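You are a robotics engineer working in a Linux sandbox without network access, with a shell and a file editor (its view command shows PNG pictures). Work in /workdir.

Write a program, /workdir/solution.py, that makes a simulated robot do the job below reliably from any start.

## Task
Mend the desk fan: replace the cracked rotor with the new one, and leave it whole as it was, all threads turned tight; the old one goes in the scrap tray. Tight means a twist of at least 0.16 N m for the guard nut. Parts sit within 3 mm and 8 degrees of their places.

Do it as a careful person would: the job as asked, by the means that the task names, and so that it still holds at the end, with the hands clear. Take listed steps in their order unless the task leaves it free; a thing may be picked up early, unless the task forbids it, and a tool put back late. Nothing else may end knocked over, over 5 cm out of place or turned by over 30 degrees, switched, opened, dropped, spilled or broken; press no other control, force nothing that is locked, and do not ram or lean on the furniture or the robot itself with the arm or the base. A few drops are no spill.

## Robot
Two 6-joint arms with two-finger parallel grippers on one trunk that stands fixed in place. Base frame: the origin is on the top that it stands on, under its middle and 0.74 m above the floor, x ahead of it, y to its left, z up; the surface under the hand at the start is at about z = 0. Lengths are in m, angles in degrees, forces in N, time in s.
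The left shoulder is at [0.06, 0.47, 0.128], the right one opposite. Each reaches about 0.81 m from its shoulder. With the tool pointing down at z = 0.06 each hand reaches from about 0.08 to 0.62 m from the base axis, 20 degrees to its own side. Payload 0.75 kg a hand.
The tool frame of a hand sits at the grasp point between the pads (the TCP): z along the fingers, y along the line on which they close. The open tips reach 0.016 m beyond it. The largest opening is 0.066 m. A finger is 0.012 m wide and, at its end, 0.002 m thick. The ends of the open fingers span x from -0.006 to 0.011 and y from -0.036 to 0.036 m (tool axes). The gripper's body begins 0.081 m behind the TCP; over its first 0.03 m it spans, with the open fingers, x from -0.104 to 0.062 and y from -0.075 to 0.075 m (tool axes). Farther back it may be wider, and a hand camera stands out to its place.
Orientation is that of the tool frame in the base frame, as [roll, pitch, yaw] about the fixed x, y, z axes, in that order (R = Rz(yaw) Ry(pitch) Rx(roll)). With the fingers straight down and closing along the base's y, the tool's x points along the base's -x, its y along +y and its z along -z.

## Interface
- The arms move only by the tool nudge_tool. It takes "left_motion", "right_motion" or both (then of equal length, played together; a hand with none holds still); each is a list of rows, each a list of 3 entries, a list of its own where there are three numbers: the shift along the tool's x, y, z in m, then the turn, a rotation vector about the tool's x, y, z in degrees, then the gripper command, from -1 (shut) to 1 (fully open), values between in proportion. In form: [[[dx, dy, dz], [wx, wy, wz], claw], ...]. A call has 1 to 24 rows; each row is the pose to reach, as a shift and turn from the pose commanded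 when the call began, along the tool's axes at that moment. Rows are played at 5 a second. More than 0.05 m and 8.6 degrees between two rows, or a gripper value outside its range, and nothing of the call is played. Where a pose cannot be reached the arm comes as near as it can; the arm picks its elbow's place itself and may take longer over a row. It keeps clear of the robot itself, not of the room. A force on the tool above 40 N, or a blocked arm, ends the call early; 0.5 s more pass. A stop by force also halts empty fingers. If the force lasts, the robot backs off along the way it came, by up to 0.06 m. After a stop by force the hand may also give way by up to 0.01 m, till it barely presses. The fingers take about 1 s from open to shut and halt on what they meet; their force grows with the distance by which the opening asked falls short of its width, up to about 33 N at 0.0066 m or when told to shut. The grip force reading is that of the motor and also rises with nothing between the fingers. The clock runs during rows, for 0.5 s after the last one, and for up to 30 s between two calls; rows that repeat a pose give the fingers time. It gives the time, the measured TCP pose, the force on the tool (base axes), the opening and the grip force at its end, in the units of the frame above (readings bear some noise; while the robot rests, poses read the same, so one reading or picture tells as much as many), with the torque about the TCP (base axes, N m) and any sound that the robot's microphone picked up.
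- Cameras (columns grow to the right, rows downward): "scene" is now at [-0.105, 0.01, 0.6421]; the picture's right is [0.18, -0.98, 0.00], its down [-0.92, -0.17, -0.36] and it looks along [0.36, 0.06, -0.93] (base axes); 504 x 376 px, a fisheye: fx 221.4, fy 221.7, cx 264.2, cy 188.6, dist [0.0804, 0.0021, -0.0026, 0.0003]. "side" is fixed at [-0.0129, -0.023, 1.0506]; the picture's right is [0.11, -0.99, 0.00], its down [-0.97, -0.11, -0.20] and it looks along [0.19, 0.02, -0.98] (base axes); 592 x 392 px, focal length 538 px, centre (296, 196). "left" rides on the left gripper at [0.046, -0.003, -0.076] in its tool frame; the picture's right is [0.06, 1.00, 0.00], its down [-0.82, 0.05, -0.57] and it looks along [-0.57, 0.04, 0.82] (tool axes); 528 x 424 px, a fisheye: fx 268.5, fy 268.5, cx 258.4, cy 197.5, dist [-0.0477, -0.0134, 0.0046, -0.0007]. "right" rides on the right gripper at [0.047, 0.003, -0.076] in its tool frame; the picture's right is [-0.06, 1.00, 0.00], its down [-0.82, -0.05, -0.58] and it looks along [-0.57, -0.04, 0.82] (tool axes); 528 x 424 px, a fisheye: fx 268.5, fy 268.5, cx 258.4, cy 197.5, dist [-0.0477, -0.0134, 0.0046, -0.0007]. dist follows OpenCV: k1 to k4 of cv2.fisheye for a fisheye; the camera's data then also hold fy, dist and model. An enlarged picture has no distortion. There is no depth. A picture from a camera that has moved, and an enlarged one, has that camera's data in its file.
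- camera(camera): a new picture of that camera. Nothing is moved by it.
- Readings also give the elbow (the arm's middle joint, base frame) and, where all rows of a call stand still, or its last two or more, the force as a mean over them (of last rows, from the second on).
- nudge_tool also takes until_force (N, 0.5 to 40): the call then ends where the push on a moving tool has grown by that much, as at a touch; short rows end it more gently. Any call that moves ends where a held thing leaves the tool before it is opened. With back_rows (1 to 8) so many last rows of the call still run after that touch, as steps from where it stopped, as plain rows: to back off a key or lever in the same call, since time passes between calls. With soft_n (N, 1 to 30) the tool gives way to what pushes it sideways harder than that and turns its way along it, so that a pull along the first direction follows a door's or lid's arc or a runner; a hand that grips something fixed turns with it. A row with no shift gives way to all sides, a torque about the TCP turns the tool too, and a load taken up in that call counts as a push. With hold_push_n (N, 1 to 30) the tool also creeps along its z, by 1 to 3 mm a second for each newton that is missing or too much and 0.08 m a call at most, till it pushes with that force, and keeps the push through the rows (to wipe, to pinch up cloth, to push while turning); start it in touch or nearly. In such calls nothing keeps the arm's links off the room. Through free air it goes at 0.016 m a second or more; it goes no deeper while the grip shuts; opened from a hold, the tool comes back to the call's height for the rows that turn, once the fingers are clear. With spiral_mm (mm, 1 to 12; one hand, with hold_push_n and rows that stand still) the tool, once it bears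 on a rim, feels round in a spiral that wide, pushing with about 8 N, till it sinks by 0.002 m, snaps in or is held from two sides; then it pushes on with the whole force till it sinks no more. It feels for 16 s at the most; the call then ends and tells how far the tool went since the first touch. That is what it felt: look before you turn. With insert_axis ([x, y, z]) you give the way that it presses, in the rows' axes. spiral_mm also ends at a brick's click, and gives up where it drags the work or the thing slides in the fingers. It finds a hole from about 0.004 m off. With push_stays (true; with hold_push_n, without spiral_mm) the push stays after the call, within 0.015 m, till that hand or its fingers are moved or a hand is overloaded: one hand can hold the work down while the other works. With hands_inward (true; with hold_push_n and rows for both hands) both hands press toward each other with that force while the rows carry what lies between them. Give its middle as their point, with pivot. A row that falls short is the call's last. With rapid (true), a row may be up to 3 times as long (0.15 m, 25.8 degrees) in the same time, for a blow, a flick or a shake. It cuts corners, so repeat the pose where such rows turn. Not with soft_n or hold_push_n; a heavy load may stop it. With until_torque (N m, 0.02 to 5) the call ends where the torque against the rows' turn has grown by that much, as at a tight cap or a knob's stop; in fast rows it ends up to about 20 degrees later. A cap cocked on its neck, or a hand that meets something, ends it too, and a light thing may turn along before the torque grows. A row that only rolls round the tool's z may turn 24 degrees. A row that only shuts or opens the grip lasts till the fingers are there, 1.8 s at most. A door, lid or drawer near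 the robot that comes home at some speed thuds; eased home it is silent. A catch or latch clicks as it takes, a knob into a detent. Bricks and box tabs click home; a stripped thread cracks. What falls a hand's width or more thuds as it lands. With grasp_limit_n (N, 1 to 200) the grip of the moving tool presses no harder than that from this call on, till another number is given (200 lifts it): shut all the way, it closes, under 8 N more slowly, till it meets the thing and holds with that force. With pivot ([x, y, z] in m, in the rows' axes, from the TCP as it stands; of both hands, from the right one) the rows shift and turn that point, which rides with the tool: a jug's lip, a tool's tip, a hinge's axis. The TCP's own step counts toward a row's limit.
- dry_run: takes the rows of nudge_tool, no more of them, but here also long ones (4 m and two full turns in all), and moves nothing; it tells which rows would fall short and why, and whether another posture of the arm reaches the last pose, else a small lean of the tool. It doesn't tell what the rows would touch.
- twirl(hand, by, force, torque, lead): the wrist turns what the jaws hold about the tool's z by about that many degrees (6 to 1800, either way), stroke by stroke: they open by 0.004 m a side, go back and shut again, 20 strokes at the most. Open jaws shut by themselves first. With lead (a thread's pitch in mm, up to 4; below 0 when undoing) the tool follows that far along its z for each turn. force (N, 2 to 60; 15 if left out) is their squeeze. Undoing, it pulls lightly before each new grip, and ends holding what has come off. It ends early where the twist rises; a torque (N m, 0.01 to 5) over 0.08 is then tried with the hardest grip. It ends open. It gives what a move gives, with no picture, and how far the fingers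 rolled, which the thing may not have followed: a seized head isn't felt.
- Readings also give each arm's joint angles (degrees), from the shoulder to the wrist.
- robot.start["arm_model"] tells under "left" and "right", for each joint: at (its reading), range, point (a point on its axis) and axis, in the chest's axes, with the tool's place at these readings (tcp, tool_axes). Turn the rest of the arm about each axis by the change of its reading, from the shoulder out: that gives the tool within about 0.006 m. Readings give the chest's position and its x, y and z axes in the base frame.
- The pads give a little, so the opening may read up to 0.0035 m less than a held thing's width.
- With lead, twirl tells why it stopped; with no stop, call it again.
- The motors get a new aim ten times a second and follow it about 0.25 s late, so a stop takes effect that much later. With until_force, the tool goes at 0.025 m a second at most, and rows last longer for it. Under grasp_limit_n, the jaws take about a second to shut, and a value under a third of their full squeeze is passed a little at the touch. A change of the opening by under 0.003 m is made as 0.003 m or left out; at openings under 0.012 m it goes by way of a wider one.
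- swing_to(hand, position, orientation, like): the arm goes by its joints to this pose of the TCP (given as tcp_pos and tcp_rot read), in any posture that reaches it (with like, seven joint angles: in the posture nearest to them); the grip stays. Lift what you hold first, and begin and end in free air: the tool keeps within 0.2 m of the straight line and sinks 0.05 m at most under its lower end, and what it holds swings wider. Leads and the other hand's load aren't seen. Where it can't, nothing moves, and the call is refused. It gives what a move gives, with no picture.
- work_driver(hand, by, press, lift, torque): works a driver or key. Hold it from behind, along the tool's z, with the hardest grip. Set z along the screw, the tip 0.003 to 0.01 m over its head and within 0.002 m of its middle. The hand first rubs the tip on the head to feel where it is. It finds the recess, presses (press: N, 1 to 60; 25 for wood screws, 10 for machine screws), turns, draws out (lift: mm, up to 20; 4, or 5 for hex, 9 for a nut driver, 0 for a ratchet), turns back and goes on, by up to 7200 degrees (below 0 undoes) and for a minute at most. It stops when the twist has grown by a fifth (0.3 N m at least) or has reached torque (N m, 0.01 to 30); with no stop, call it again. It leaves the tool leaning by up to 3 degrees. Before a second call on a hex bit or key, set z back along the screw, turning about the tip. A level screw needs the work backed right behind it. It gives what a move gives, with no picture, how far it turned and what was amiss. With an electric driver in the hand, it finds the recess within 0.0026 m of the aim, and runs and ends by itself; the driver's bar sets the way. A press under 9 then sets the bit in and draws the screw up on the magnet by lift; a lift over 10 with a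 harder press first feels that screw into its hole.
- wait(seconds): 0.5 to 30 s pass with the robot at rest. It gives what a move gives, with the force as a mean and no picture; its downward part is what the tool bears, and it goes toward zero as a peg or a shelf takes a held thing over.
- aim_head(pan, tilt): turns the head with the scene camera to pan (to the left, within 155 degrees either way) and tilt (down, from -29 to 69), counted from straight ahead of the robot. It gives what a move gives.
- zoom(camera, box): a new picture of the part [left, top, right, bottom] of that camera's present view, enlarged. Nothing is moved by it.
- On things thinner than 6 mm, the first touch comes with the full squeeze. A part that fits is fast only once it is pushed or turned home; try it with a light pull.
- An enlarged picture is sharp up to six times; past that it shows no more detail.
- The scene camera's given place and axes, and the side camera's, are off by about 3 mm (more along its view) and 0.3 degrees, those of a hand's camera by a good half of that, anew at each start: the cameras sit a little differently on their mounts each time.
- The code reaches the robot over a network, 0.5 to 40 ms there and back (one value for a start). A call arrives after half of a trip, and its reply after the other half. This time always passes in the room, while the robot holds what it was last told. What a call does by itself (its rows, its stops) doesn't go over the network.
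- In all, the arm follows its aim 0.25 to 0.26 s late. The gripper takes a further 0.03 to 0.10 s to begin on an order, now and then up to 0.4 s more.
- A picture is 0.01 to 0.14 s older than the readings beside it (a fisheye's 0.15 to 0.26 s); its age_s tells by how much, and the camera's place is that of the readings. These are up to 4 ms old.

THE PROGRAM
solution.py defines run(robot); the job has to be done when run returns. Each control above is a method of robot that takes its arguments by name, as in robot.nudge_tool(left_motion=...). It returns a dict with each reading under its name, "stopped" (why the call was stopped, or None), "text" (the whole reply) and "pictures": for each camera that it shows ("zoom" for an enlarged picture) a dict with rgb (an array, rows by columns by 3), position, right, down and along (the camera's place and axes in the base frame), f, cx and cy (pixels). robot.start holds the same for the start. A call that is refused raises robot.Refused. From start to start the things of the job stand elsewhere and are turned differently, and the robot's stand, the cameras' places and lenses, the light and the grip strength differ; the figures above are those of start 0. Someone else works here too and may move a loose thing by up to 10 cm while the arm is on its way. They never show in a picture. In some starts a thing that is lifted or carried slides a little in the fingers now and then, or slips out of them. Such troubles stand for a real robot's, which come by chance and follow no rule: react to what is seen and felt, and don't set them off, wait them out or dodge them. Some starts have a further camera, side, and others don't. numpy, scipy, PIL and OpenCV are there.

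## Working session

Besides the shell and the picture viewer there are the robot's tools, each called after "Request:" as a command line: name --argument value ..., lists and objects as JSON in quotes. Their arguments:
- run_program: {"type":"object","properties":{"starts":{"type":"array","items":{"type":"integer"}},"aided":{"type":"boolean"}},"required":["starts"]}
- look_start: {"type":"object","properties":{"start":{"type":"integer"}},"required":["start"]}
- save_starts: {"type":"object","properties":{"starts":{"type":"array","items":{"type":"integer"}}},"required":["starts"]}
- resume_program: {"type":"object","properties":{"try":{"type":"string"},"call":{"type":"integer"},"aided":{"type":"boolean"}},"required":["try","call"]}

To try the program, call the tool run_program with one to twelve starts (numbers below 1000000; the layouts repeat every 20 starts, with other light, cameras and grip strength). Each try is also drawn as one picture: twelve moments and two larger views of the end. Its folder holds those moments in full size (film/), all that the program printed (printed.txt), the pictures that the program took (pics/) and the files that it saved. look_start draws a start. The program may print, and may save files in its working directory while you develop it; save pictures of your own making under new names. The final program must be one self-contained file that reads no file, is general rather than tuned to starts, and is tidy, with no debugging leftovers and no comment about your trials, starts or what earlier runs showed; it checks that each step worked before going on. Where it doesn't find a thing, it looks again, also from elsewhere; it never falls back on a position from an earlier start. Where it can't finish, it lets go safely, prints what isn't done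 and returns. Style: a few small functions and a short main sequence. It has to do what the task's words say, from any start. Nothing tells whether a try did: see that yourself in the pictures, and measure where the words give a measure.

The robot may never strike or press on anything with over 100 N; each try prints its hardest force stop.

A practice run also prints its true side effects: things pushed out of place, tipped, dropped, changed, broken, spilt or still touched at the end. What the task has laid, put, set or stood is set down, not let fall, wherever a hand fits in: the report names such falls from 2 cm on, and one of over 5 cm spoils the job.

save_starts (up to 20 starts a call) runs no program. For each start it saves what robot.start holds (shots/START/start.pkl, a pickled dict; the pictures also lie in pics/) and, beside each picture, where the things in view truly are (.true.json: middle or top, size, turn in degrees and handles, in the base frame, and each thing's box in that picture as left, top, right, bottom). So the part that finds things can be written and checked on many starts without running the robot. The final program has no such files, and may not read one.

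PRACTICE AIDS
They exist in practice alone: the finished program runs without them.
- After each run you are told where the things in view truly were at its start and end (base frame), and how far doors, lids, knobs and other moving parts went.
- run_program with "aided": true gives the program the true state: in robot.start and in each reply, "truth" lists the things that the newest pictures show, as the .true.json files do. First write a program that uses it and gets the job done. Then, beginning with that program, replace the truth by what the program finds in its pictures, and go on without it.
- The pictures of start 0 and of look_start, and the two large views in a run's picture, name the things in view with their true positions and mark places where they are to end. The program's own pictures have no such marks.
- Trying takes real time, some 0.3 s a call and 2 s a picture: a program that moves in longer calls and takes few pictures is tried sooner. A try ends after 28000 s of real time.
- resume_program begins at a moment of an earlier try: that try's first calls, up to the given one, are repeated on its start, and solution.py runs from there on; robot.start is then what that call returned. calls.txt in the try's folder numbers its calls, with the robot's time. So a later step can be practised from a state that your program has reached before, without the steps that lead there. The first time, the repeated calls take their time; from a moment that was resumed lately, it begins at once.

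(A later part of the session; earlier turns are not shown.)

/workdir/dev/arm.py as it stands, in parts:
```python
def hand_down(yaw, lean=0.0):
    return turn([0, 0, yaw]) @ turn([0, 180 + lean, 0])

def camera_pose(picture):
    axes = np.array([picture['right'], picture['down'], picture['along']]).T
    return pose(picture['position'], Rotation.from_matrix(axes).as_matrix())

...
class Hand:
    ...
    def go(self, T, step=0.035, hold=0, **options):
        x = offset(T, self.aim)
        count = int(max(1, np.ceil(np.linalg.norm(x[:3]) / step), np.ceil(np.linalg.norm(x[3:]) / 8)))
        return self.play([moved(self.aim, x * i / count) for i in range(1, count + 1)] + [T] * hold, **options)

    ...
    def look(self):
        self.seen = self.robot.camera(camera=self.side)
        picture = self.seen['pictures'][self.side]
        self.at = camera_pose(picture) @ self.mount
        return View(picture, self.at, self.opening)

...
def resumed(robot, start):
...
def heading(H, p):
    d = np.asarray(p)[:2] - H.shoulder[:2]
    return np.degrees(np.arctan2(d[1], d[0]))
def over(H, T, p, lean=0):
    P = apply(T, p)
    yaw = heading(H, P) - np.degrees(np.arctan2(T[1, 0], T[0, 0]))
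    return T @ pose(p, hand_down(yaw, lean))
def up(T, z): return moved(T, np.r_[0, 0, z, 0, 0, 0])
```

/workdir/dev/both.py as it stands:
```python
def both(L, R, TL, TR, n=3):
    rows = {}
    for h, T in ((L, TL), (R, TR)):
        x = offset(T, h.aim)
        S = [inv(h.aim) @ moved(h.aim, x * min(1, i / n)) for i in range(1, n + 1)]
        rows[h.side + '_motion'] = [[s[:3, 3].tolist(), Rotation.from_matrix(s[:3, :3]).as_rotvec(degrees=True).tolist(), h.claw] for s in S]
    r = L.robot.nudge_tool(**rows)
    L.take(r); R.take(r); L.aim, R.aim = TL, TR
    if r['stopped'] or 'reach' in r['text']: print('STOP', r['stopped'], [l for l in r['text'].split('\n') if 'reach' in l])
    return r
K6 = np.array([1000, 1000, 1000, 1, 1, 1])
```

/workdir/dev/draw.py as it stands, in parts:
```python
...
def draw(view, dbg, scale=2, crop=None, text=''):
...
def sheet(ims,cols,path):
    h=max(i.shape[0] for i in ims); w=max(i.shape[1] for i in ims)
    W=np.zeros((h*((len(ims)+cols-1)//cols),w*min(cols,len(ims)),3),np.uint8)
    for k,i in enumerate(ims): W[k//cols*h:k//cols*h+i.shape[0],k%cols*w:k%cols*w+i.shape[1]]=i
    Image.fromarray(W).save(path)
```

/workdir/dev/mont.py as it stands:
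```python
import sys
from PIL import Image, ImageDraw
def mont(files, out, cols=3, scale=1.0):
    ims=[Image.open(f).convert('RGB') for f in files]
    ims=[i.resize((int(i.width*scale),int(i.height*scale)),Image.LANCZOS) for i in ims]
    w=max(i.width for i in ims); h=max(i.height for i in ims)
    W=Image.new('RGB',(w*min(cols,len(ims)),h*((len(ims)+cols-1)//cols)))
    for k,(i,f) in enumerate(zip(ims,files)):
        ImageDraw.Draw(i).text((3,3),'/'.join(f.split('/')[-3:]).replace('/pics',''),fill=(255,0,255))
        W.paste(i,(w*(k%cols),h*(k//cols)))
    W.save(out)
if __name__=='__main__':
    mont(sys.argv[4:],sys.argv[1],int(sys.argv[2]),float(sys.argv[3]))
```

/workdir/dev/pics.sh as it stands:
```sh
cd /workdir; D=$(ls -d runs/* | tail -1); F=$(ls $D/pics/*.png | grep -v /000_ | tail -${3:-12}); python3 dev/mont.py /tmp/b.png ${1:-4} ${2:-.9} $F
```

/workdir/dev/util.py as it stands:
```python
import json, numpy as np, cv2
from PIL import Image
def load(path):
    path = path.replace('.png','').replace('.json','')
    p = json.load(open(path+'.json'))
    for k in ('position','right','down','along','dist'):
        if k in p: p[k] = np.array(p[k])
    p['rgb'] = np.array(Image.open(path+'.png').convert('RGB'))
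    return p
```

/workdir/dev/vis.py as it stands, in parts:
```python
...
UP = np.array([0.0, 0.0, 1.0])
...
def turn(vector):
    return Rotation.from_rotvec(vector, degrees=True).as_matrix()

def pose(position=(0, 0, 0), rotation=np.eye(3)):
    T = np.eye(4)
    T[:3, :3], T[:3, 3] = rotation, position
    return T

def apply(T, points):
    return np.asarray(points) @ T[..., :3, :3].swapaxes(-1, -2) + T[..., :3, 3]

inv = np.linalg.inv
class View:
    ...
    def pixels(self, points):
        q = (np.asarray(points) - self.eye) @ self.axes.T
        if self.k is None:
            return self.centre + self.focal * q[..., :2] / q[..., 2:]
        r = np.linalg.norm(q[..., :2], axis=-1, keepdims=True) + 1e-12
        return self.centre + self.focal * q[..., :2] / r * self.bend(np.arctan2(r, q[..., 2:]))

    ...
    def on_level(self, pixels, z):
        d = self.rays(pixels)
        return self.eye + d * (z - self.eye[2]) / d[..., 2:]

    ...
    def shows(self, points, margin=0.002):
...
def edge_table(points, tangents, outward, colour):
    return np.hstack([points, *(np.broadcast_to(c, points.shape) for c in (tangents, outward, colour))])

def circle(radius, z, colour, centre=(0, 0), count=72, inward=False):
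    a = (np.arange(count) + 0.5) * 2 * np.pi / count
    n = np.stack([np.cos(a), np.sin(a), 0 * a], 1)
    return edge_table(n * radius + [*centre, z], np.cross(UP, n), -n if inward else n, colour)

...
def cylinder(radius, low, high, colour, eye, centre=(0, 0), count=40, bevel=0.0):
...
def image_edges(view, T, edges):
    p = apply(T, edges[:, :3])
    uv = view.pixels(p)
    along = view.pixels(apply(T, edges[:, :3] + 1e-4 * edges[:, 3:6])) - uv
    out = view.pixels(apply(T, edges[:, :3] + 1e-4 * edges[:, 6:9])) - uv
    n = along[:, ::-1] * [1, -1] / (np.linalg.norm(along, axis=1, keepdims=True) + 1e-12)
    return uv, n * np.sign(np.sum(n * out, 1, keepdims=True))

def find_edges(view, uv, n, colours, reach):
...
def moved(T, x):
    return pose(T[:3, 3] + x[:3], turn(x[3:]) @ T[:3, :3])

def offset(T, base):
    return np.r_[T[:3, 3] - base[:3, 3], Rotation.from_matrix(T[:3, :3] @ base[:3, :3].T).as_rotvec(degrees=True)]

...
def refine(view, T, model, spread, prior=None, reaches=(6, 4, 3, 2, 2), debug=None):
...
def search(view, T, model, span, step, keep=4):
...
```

View /tmp/b.png

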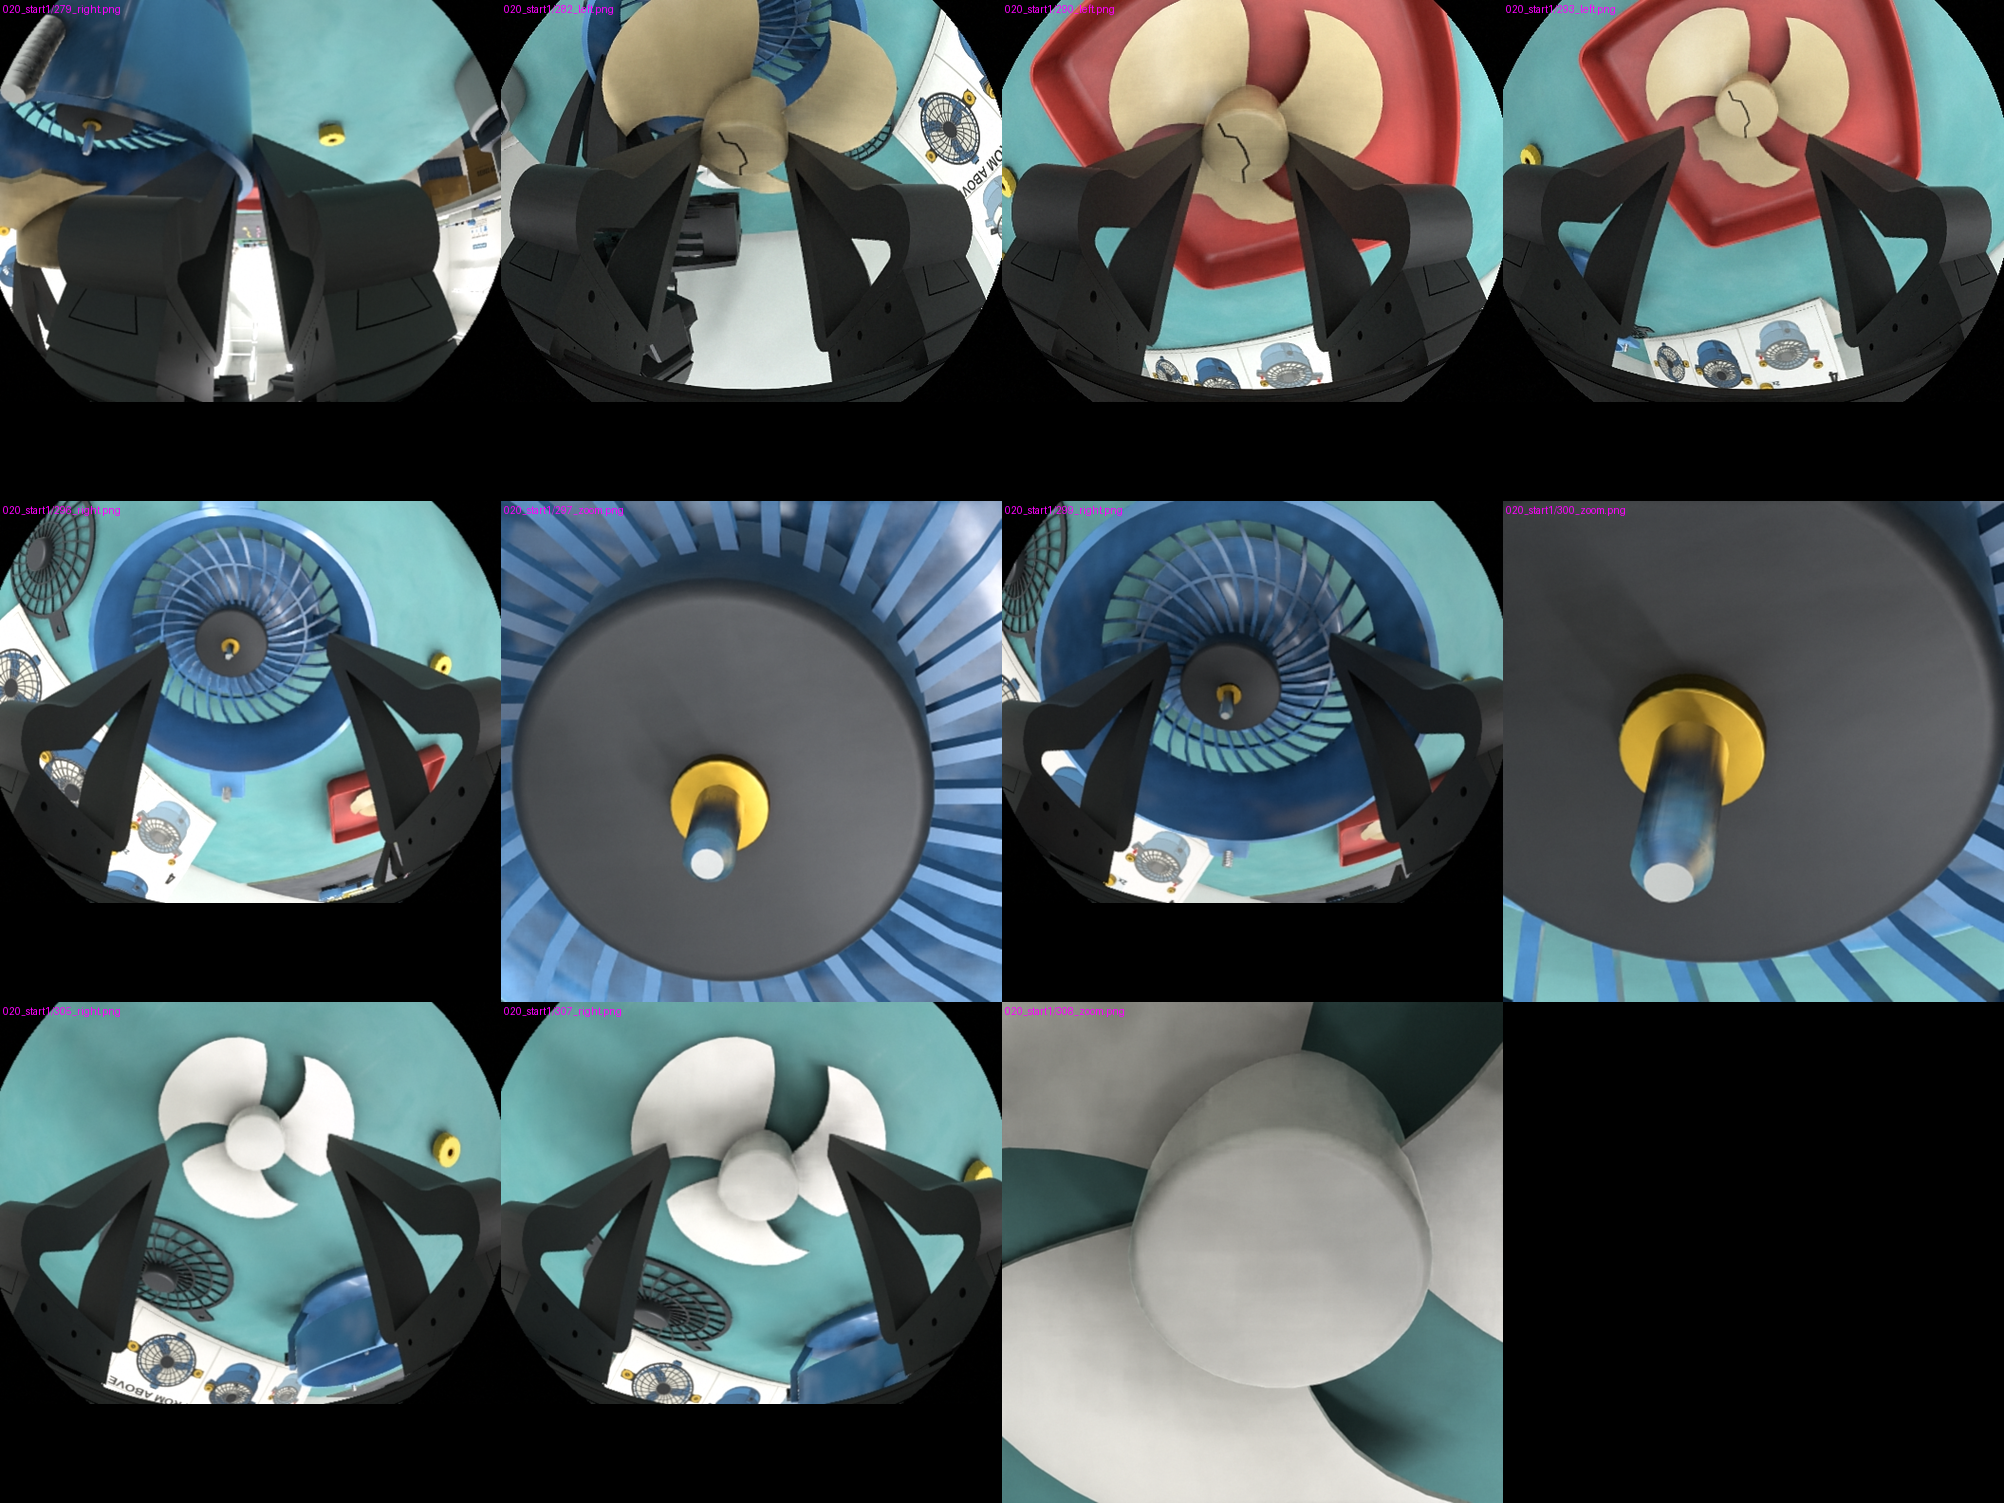

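```bash
cd /workdir
tail -2 runs/020_start1/calls.txt; cat > dev/e1.py <<'E'
def run(robot):
    L, R = resumed(robot, 1)
    R.go(up(R.aim, .04))
    new = pose([.252, -.238, .027])
    h = heading(R, new[:3, 3])
    for yaw, lean, z, back in ((0, 0, .05, -.02), (0, -25, .035, -.02), (0, 20, .06, 0), (60, 0, .04, -.02), (-60, 0, .04, -.02), (120, 0, .04, -.02), (-120, 0, .04, -.02), (0, 0, .1, -.02)):
        T = pose(new[:3, 3] + [0, 0, z], hand_down(h + yaw, lean)) @ pose([back, 0, 0])
        R.go(T, hold=2); R.look()
    R.go(over(R, new, [0, 0, .04]))
E
cat dev/vis.py dev/arm.py dev/models.py dev/both.py dev/e1.py > solution.py
```

```text
262 353.2 s camera
263 353.3 s zoom
```

Request:
resume_program --try "020_start1" --call 263 --aided true

```text
start 1: the program ran to its end; ended at 378 s after 20 calls; force stops 1, the hardest at 40 N; side effects: df rotor is still touched; picture: runs/021_start1/film.png
truly, at the start (base frame, m): desk fan middle [0.292, 0.001, 0.053], turned -127.0 degrees; fan guard middle [0.292, 0.001, 0.104], turned -127.0 degrees; new rotor middle [0.252, -0.238, 0.014], turned -105.0 degrees; guard nut middle [0.346, 0.073, 0.106], turned -127.0 degrees; guard nut middle [0.237, -0.07, 0.106], turned -127.0 degrees; cracked rotor middle [0.289, 0.001, 0.078], turned -127.0 degrees; scrap tray top [0.26, 0.326, 0.004], turned -105.0 degrees; scrap tray middle [0.26, 0.326, 0.015], turned -105.0 degrees; leaflet middle [0.596, 0.017, 0.133], turned -92.0 degrees
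truly, at the end (base frame, m): desk fan middle [0.308, -0.006, 0.053], turned -109.0 degrees; fan guard middle [0.424, -0.198, 0.009], turned -115.0 degrees; new rotor middle [0.255, -0.232, 0.015], turned -104.0 degrees; guard nut middle [0.144, 0.127, 0.008], turned -133.0 degrees; guard nut middle [0.145, -0.129, 0.008], turned -135.0 degrees; cracked rotor middle [0.251, 0.312, 0.018], turned -63.0 degrees; scrap tray top [0.26, 0.326, 0.004], turned -105.0 degrees; scrap tray middle [0.26, 0.326, 0.015], turned -105.0 degrees; leaflet middle [0.598, 0.017, 0.133], turned -92.0 degrees
STOP right stopped in row 2 (right hand): the force on the tool passed its limit at 40 N (the readings are from after the stop); the commanded pose is now the measured one
```

```bash
cd /workdir; bash dev/pics.sh 4 .95 8
```

```text
(no output)
```

View /tmp/b.png

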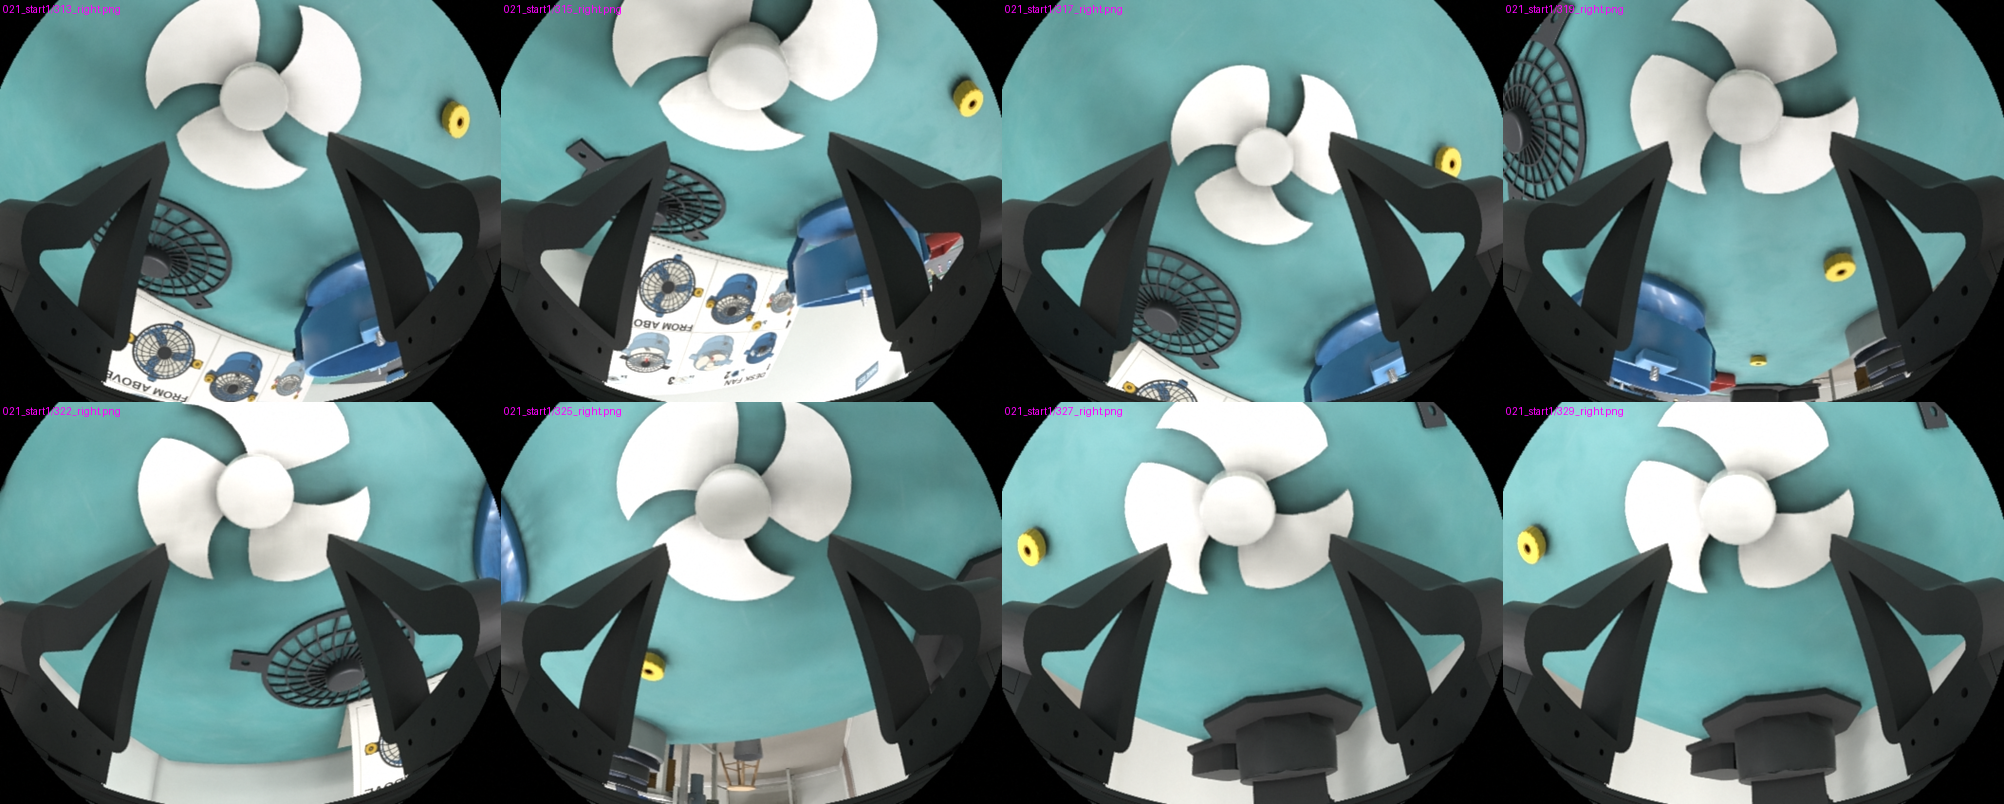

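```bash
cd /workdir; cat dev/t1.py | head -20; cat > dev/t3.py <<'E'
import sys; sys.path.insert(0,'dev')
exec(open('dev/vis.py').read()); exec(open('dev/arm.py').read())
from util import load; from draw import *
import pickle
s=pickle.load(open('shots/1/start.pkl','rb'))
class Rb: start=s
H=Hand(Rb,'right')
def view(f):
    p=load(f); return View(p,camera_pose(p)@H.mount,.066)
v=view('runs/021_start1/pics/313_right.png')
m=(v.rgb[...,0]>150)&(v.rgb[...,2]>150)
n,lab,st,_=cv2.connectedComponentsWithStats(m.astype(np.uint8))
k=lab[100,268]
c=max(cv2.findContours((lab==k).astype(np.uint8),0,1)[0],key=len)[:,0].astype(float)
P=v.on_level(c,.008)
(cx,cy),R=cv2.minEnclosingCircle((P[:,:2]*1000).astype(np.float32)); print(cx,cy,R)
d=P[:,:2]*1000-[cx,cy]
import matplotlib; matplotlib.use('Agg'); import matplotlib.pyplot as plt
plt.figure(figsize=(14,6)); plt.plot(np.degrees(np.arctan2(d[:,1],d[:,0])),np.hypot(*d.T),'.'); plt.grid(); plt.xticks(range(-180,181,10),rotation=90); plt.savefig('/tmp/b.png')
E
python3 dev/t3.py
```

```text
import sys; sys.path.insert(0,'dev')
from util import *; from vis import *; from draw import *
import pickle,time
np.set_printoptions(precision=4,suppress=True,linewidth=200)
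def toolof(pic,start,side):
    s=pickle.load(open(f'shots/{start}/start.pkl','rb')); p=s['pictures'][side]
    cam=lambda p: pose(p['position'],np.array([p['right'],p['down'],p['along']]).T)
    return cam(pic)@inv(cam(p))@pose(s[side+'_tcp_pos'],Rotation.from_euler('xyz',s[side+'_tcp_rot'],degrees=True).as_matrix())
GREY=np.array([1,0,-1])/30; YEL=np.array([1,0,-1])/80
G=dict(ro=.075,ri=.070,zt=0,rn=.0128,rk=.018,zk=.0125)
def model(eye):
    parts=[cylinder(G['ro'],G['zt']-.004,G['zt'],GREY,eye,count=120), circle(G['ri'],G['zt'],GREY,count=100,inward=True)]
    parts[1]=parts[1][~facing(parts[1],eye)|True]
    parts[0]=parts[0][np.abs(parts[0][:,1])>.016]
    for x in (-.09,.09): parts.append(cylinder(G['rn'],0.0,.015,YEL,eye,(x,0)))
    return np.vstack(parts)
if __name__=='__main__':
  ims=[]
  for run,st,c,yaw,ns in (('002_start0',0,[.182,-.021,.099],-96,['009','011','014','016']),('003_start1',1,[.292,.001,.099],-127,['005','009','012','014','017','020','022','058'])):
    for n in ns:
248.92674255371094 -226.2861328125 63.160587310791016Traceback (most recent call last):
  File "/workdir/dev/t3.py", line 18, in <module>
    import matplotlib; matplotlib.use('Agg'); import matplotlib.pyplot as plt
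    ^^^^^^^^^^^^^^^^^
ModuleNotFoundError: No module named 'matplotlib'
```

```bash
cd /workdir; sed -i '/matplotlib/d;/plt\./d' dev/t3.py; cat >> dev/t3.py <<'E'
a=np.degrees(np.arctan2(d[:,1],d[:,0])); r=np.hypot(*d.T)
print(' '.join(f'{x:.0f}:{y:.0f}' for x,y in zip(a[::7],r[::7])))
E
python3 dev/t3.py
```

```text
248.92674255371094 -226.2861328125 63.160587310791016
-149:60 -152:56 -154:53 -156:49 -158:45 -160:41 -161:37 -162:33 -163:29 -163:24 -160:18 -151:17 -137:19 -127:21 -124:21 -115:23 -107:24 -98:25 -88:25 -77:25 -67:25 -58:26 -49:26 -40:26 -33:28 -32:32 -30:36 -29:41 -28:45 -26:50 -23:55 -19:59 -15:60 -11:61 -6:62 -0:63 5:63 10:63 15:63 19:63 24:62 28:62 32:62 36:62 41:62 45:62 49:61 53:60 57:60 62:60 67:59 72:57 77:54 77:52 73:49 69:45 65:41 60:36 54:31 48:26 42:22 46:18 60:16 77:15 98:14 106:16 104:22 104:27 104:32 105:37 107:41 110:43 114:47 118:50 124:52 130:54 135:55 139:56 144:57 148:58 152:58 156:59 160:60 164:60 168:61 172:61 176:62 -180:62 -175:63 -171:63 -167:63 -162:62 -159:62 -155:61 -152:61
```

```bash
cd /workdir; cat > dev/t3.py <<'E'
import sys; sys.path.insert(0,'dev')
exec(open('dev/vis.py').read()); exec(open('dev/arm.py').read())
from util import load; from draw import *
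import pickle
from scipy.optimize import least_squares
s=pickle.load(open('shots/1/start.pkl','rb'))
class Rb: start=s
H=Hand(Rb,'right')
def view(f):
    p=load(f); return View(p,camera_pose(p)@H.mount,.066)
views=[view(f'runs/021_start1/pics/{n}_right.png') for n in (313,315,317,319,322,325)]+[view(f'runs/020_start1/pics/{n}_right.png') for n in (305,307)]
WH=np.array([1,0,0])/70
# control points r(mm), theta, z(mm): three quadratic/cubic strokes
C0=np.array([[20,-32,8],[33,-31,8],[47,-27,8],[60,-17,8],[60,14,8],[60,45,8],[60,76,8],[47,68,8],[33,54,8],[20,38,8]],float)
def stroke(c,t):
    q=np.polyfit([0,1/3,2/3,1],c,3); f=lambda t: np.stack([np.polyval(q[:,i],t) for i in range(3)],1)
    g=lambda t: (lambda p: np.stack([p[:,0]*np.cos(np.radians(p[:,1])),p[:,0]*np.sin(np.radians(p[:,1])),p[:,2]],1)/1000)(f(t))
    P=g(t); d=g(t+1e-3)-P; d/=np.linalg.norm(d,axis=1,keepdims=True)
    o=np.cross(d,UP); o/=np.linalg.norm(o,axis=1,keepdims=True)
    return edge_table(P,d,o,WH)
def blades(C):
    e=np.vstack([stroke(C[0:4],np.linspace(.25,.95,10)),stroke(C[3:7],np.linspace(.03,.97,22)),stroke(C[6:10],np.linspace(.05,.75,10))])
    return np.vstack([np.hstack([e[:,:3]@R.T,e[:,3:6]@R.T,e[:,6:9]@R.T,e[:,9:]]) for R in (turn([0,0,a]) for a in (0,120,240))])
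C=C0.copy(); T0=pose([.2489,-.2263,0])
Ts=[]
for v in views:
    m=lambda eye: blades(C)
    fits=[refine(v,T,m,(.01,.01,.004,2,2,8),T0,(14,10,8,6)) for T in search(v,T0,m,(.02,.02,0),(.002,.002,1))]
    T,q=max(fits,key=lambda f:f[1]); Ts.append(T); print(q,offset(T,T0)*[1000,1000,1000,1,1,1])
for reach in (14,12,10,8,6,4,3,2,2):
    E=blades(C); obs=[]
    for v,T in zip(views,Ts):
        ok=v.shows(apply(T,E[:,:3])); uv,n=image_edges(v,T,E[ok]); sh,st=find_edges(v,uv,n,E[ok,9:],reach)
        obs.append((ok,uv+n*sh[:,None],n,np.clip(2*st-.5,0,1)))
    def res(x):
        c=C+x[:30].reshape(-1,3); E=blades(c); out=[(c-C0).ravel()/20, [(c[:,2].mean()-8)*5,(c[:,1].mean()-C0[:,1].mean())*5, (c[3:7,0].max()-60.5)*0]]
        for i,(v,T,(ok,uv,n,w)) in enumerate(zip(views,Ts,obs)):
            T=moved(T,x[30+6*i:36+6*i]*[.001,.001,.001,1,1,1])
            out+=[np.sum((v.pixels(apply(T,E[ok,:3]))-uv)*n,1)*w*2, offset(T,T0)/[.008,.008,.003,3,3,5]]
        return np.concatenate(out)
    r=least_squares(res,np.zeros(30+6*len(views)),loss='cauchy',f_scale=max(1,reach/2),max_nfev=8)
    C=C+r.x[:30].reshape(-1,3); Ts=[moved(T,r.x[30+6*i:36+6*i]*[.001,.001,.001,1,1,1]) for i,T in enumerate(Ts)]
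    print(reach,np.median(np.abs(r.fun))/2)
print(C.round(1).tolist())
ims=[]
for v,T in zip(views,Ts):
    d={}; T,q=refine(v,T,lambda e: blades(C),(.01,)*3+(5,)*3,None,(2,2),d); print(round(q,2),offset(T,T0)*[1000,1000,1000,1,1,1],d['sd']*[1000,1000,1000,1,1,1]); 
    c=cylinder(.017,.0,.027,WH,apply(inv(T),v.eye)); uv=v.pixels(apply(T,np.vstack([c[:,:3],circle(.017,.027,WH)[:,:3]])))
    im=draw(v,d,2)
    for u in uv: cv2.circle(im,tuple(((u+.5)*2-.5).round().astype(int)),1,(255,0,255),-1)
    ims.append(im[0:560,200:860])
sheet(ims,3,'/tmp/b.png')
E
python3 dev/t3.py
```

```text
0.47058823529411764 [ 2.0976 -9.6284 10.8246  1.5588  4.089  10.7274]
0.3548387096774194 [ 1.6747 -5.5274  1.3734  1.8564 -3.7978  0.6237]
0.5092592592592593 [-1.8009 -7.4063 10.8901  2.6801  0.1759 12.4429]
0.32673267326732675 [-0.0873 -7.835   6.7145 -0.4178 -3.694   8.8277]
0.3163265306122449 [ 5.3714 -8.5987  7.2812 -1.4597  6.2809  4.9108]
0.45918367346938777 [ 1.731  -7.6397 10.1892 -2.7559 -0.7589 10.6486]
0.42016806722689076 [ 1.6171 -9.3486  2.1081  2.3252  5.2058  6.9339]
0.3939393939393939 [ 2.4464 -9.5487  4.2443  2.2723  5.5237  5.8473]
14 0.3025663839040559
12 0.13939357011270978
10 0.11978033546179434
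8 0.13459645437103607
6 0.12872216836571754
4 0.11822855755361088
3 0.11511285538174404
2 0.1133400526089779
2 0.09644255474129504
[[-2.3, -34.6, 3.6], [42.5, -26.4, 0.7], [57.7, -21.7, 1.1], [61.3, -11.3, 3.0], [64.4, 8.4, 5.6], [64.2, 44.1, 10.3], [56.6, 73.1, 14.2], [44.0, 62.2, 13.7], [24.9, 50.9, 13.8], [-3.3, 43.6, 13.8]]
0.91 [ 2.3643 -7.9123 -0.1655  0.624   0.4152 10.4669] [0.1163 0.1098 0.2314 0.3132 0.3635 0.1716]
0.87 [  4.8702 -10.4275   0.8613  -0.6059  -0.7515   9.9327] [0.1744 0.1372 0.1898 0.2183 0.2796 0.2099]
0.87 [-0.6902 -5.6097 -0.8888  1.7174  1.4788 10.3367] [0.1243 0.1175 0.3047 0.4762 0.4842 0.2056]
0.85 [ 1.4712 -7.4637 -0.4989  0.7533  0.3939 10.4174] [0.1082 0.12   0.2208 0.2823 0.3286 0.1644]
0.82 [ 2.4196 -9.1495  0.6676  1.0053  0.5816 10.4423] [0.1433 0.1028 0.2469 0.3231 0.3198 0.1768]
0.89 [ 0.2257 -7.8113 -0.0567  0.9662  0.2655 10.453 ] [0.1205 0.1066 0.207  0.3191 0.2965 0.1738]
0.87 [  2.9637  -6.7262 -10.0086   0.7402   0.6943   6.8521] [0.115  0.1141 0.2751 0.3487 0.4116 0.1864]
0.82 [ 3.4299 -6.6934 -5.177   0.7121  0.7262  6.6927] [0.108  0.1086 0.205  0.2717 0.3133 0.2039]
```

View /tmp/b.png

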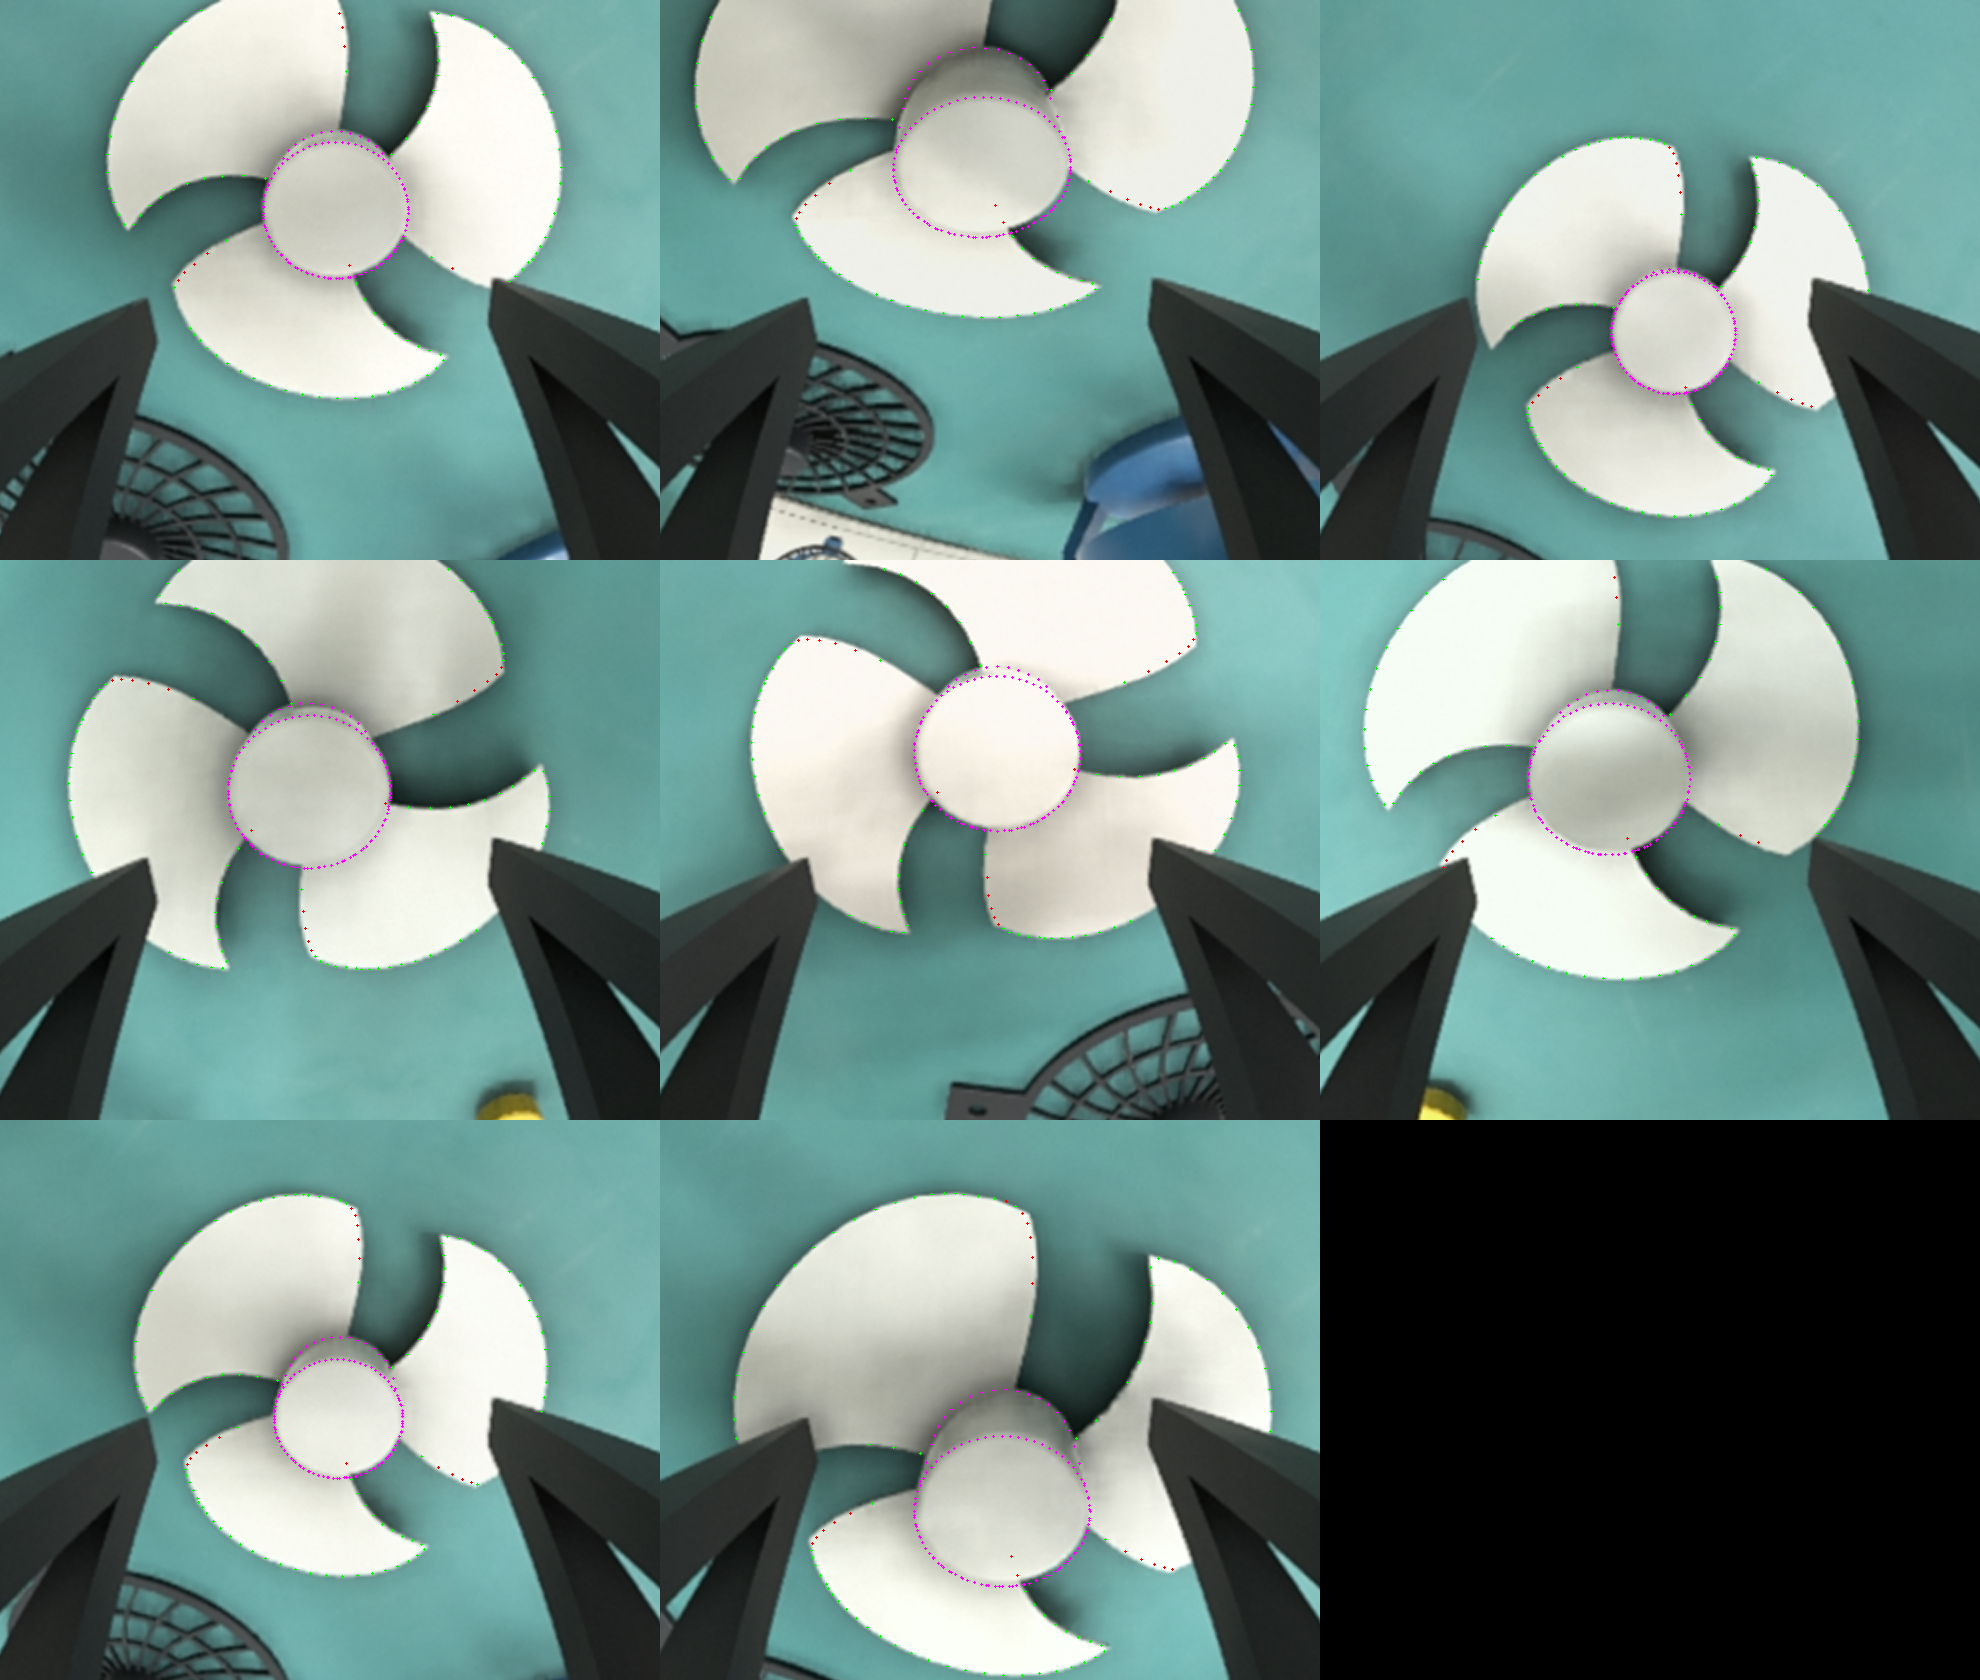

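```bash
cd /workdir; python3 - <<'E'
s=open('dev/t3.py').read()
s=s.replace("C0=np.array([[20,-32,8],[33,-31,8],[47,-27,8],[60,-17,8],[60,14,8],[60,45,8],[60,76,8],[47,68,8],[33,54,8],[20,38,8]],float)",
"C0=np.array([[20,-30,2],[34,-28,1],[48,-25,1],[60,-19,1.5],[64.4,12,6],[64.2,43,10],[56.6,73,14],[45,62.5,14],[33,55,14],[20,49,14]],float)\nS=np.full((10,3),10.); S[[0,1,2,7,8,9],0]=.02; S[[4,5],1]=.02")
s=s.replace("(c-C0).ravel()/20","((c-C0)/S).ravel()").replace("(c[:,2].mean()-8)*5","(c[:,2].mean()-7.8)*5").replace("T0=pose([.2489,-.2263,0])","T0=pose([.251,-.234,0],turn([0,0,10]))").replace("for reach in (14,12,10,8,6,4,3,2,2)","for reach in (6,6,4,4,3,2,2)")
s=s.replace("+[view(f'runs/020_start1/pics/{n}_right.png') for n in (305,307)]","")
open('dev/t3.py','w').write(s)
E
python3 dev/t3.py
```

```text
0.8738738738738738 [ 0.1064 -0.3339  0.5086  0.6994  0.1809  0.7583]
0.8241758241758241 [ 2.7741 -2.939   1.3809 -0.3795 -0.7456  0.1117]
0.8468468468468469 [-2.9025  1.9571 -0.2028  1.7606  1.3052  0.3367]
0.72 [-0.5788 -0.039   0.4474  0.6911  0.6022  0.6566]
0.7789473684210526 [ 0.1128 -1.3316  1.4396  0.8521  0.337   0.5872]
0.82 [-1.7926 -0.1772  0.4572  0.8859  0.5161  0.7116]
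6 0.20701153511139875
6 0.16462842002578293
4 0.21882499156147323
4 0.1859773817230863
3 0.14130478225895232
2 0.12294217992614742
2 0.11733551707281085
[[20.0, -38.5, -1.9], [34.0, -30.9, 2.3], [48.0, -27.1, 1.9], [55.6, -4.1, 5.1], [56.8, 12.0, 6.8], [56.2, 43.0, 10.4], [49.8, 70.1, 13.6], [45.0, 65.1, 13.2], [33.0, 54.6, 13.2], [20.0, 48.4, 13.0]]
0.99 [-2.138  -3.3344 16.9654  0.6642  0.533   3.5156] [0.0931 0.0885 0.1929 0.3247 0.3544 0.1364]
0.98 [-1.9652 -8.2611 13.5275 -0.4894 -0.8486  2.9495] [0.1379 0.1131 0.1564 0.2319 0.2694 0.1981]
0.96 [-3.9417 -0.4453 19.0046  1.7652  1.5136  3.3863] [0.1003 0.0943 0.2537 0.4848 0.4934 0.1558]
0.96 [ 0.558  -3.4883 14.9273  0.7157  0.4635  3.447 ] [0.0967 0.1018 0.1993 0.3031 0.3454 0.1342]
0.96 [-2.7447 -0.9818 16.1468  1.0429  0.7097  3.476 ] [0.1311 0.0926 0.2452 0.3689 0.3372 0.1474]
0.99 [ 1.8579 -1.5052 15.3629  0.9986  0.2996  3.4753] [0.0978 0.0859 0.1692 0.3058 0.3066 0.1415]
```

```bash
cd /workdir; python3 - <<'E'
s=open('dev/t3.py').read()
s=s.replace("c=C+x[:30].reshape(-1,3); E=","c=C+x[:30].reshape(-1,3)*FREE; E=").replace("C=C+r.x[:30].reshape(-1,3);","C=C+r.x[:30].reshape(-1,3)*FREE;")
s=s.replace("def stroke","FREE=(S>1)*1.; FREE[4,0]=0; FREE[4,2]=0; FREE[7,1]=0\ndef stroke").replace("(c[:,2].mean()-7.8)*5,(c[:,1].mean()-C0[:,1].mean())*5, ","").replace("[60,-19,1.5]","[60.5,-15,2.5]").replace("np.linspace(.25,.95,10)","np.linspace(.15,.9,10)").replace("np.linspace(.05,.75,10)","np.linspace(.05,.8,10)")
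open('dev/t3.py','w').write(s)
E
python3 dev/t3.py
```

```text
0.8938053097345132 [ 0.1474 -0.3185  0.5255  0.7864  0.3178  0.755 ]
0.8387096774193549 [ 2.7382 -2.9527  1.3882 -0.3747 -0.7801  0.1362]
0.8738738738738738 [-2.9007  1.95   -0.1217  1.6224  1.3005  0.4676]
0.76 [-0.5663 -0.0507  0.5102  0.6464  0.5781  0.6494]
0.7978723404255319 [ 0.0584 -1.3708  1.5592  0.9019  0.3849  0.5544]
0.875 [-1.7784 -0.1761  0.457   0.8749  0.5092  0.7047]
6 0.1707983425035483
6 0.15124484036027258
4 0.1341122840648855
4 0.1351401874715303
3 0.12058943296008434
2 0.11564361280028647
2 0.11530463861145611
[[20.0, -27.6, 0.6], [34.0, -28.7, 0.6], [48.0, -27.0, 0.6], [61.5, -21.4, 0.9], [64.4, 12.0, 6.0], [64.3, 43.0, 10.1], [57.3, 73.3, 13.8], [45.0, 62.5, 13.2], [33.0, 54.4, 13.3], [20.0, 48.2, 12.9]]
0.98 [ 0.2481 -0.2369  0.2598  0.5909  0.5903  0.937 ] [0.1037 0.1007 0.2513 0.3421 0.4241 0.133 ]
0.95 [ 2.8332 -2.7122  1.2172 -0.5583 -0.7184  0.3886] [0.146  0.1294 0.2094 0.2378 0.3226 0.185 ]
0.96 [-2.8016  2.0651 -0.4846  1.5653  1.6882  0.7964] [0.1101 0.1098 0.3184 0.4823 0.5352 0.1448]
0.93 [-0.6012  0.2287  0.0598  0.6657  0.4645  0.8905] [0.1085 0.1353 0.3251 0.3835 0.3924 0.1293]
0.93 [ 0.3172 -1.4496  1.0916  1.0308  0.5979  0.8938] [0.1434 0.094  0.3373 0.3554 0.4182 0.1232]
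0.98 [-1.8779 -0.1138  0.3033  0.9011  0.3016  0.8856] [0.1076 0.092  0.2271 0.3611 0.3228 0.1286]
```

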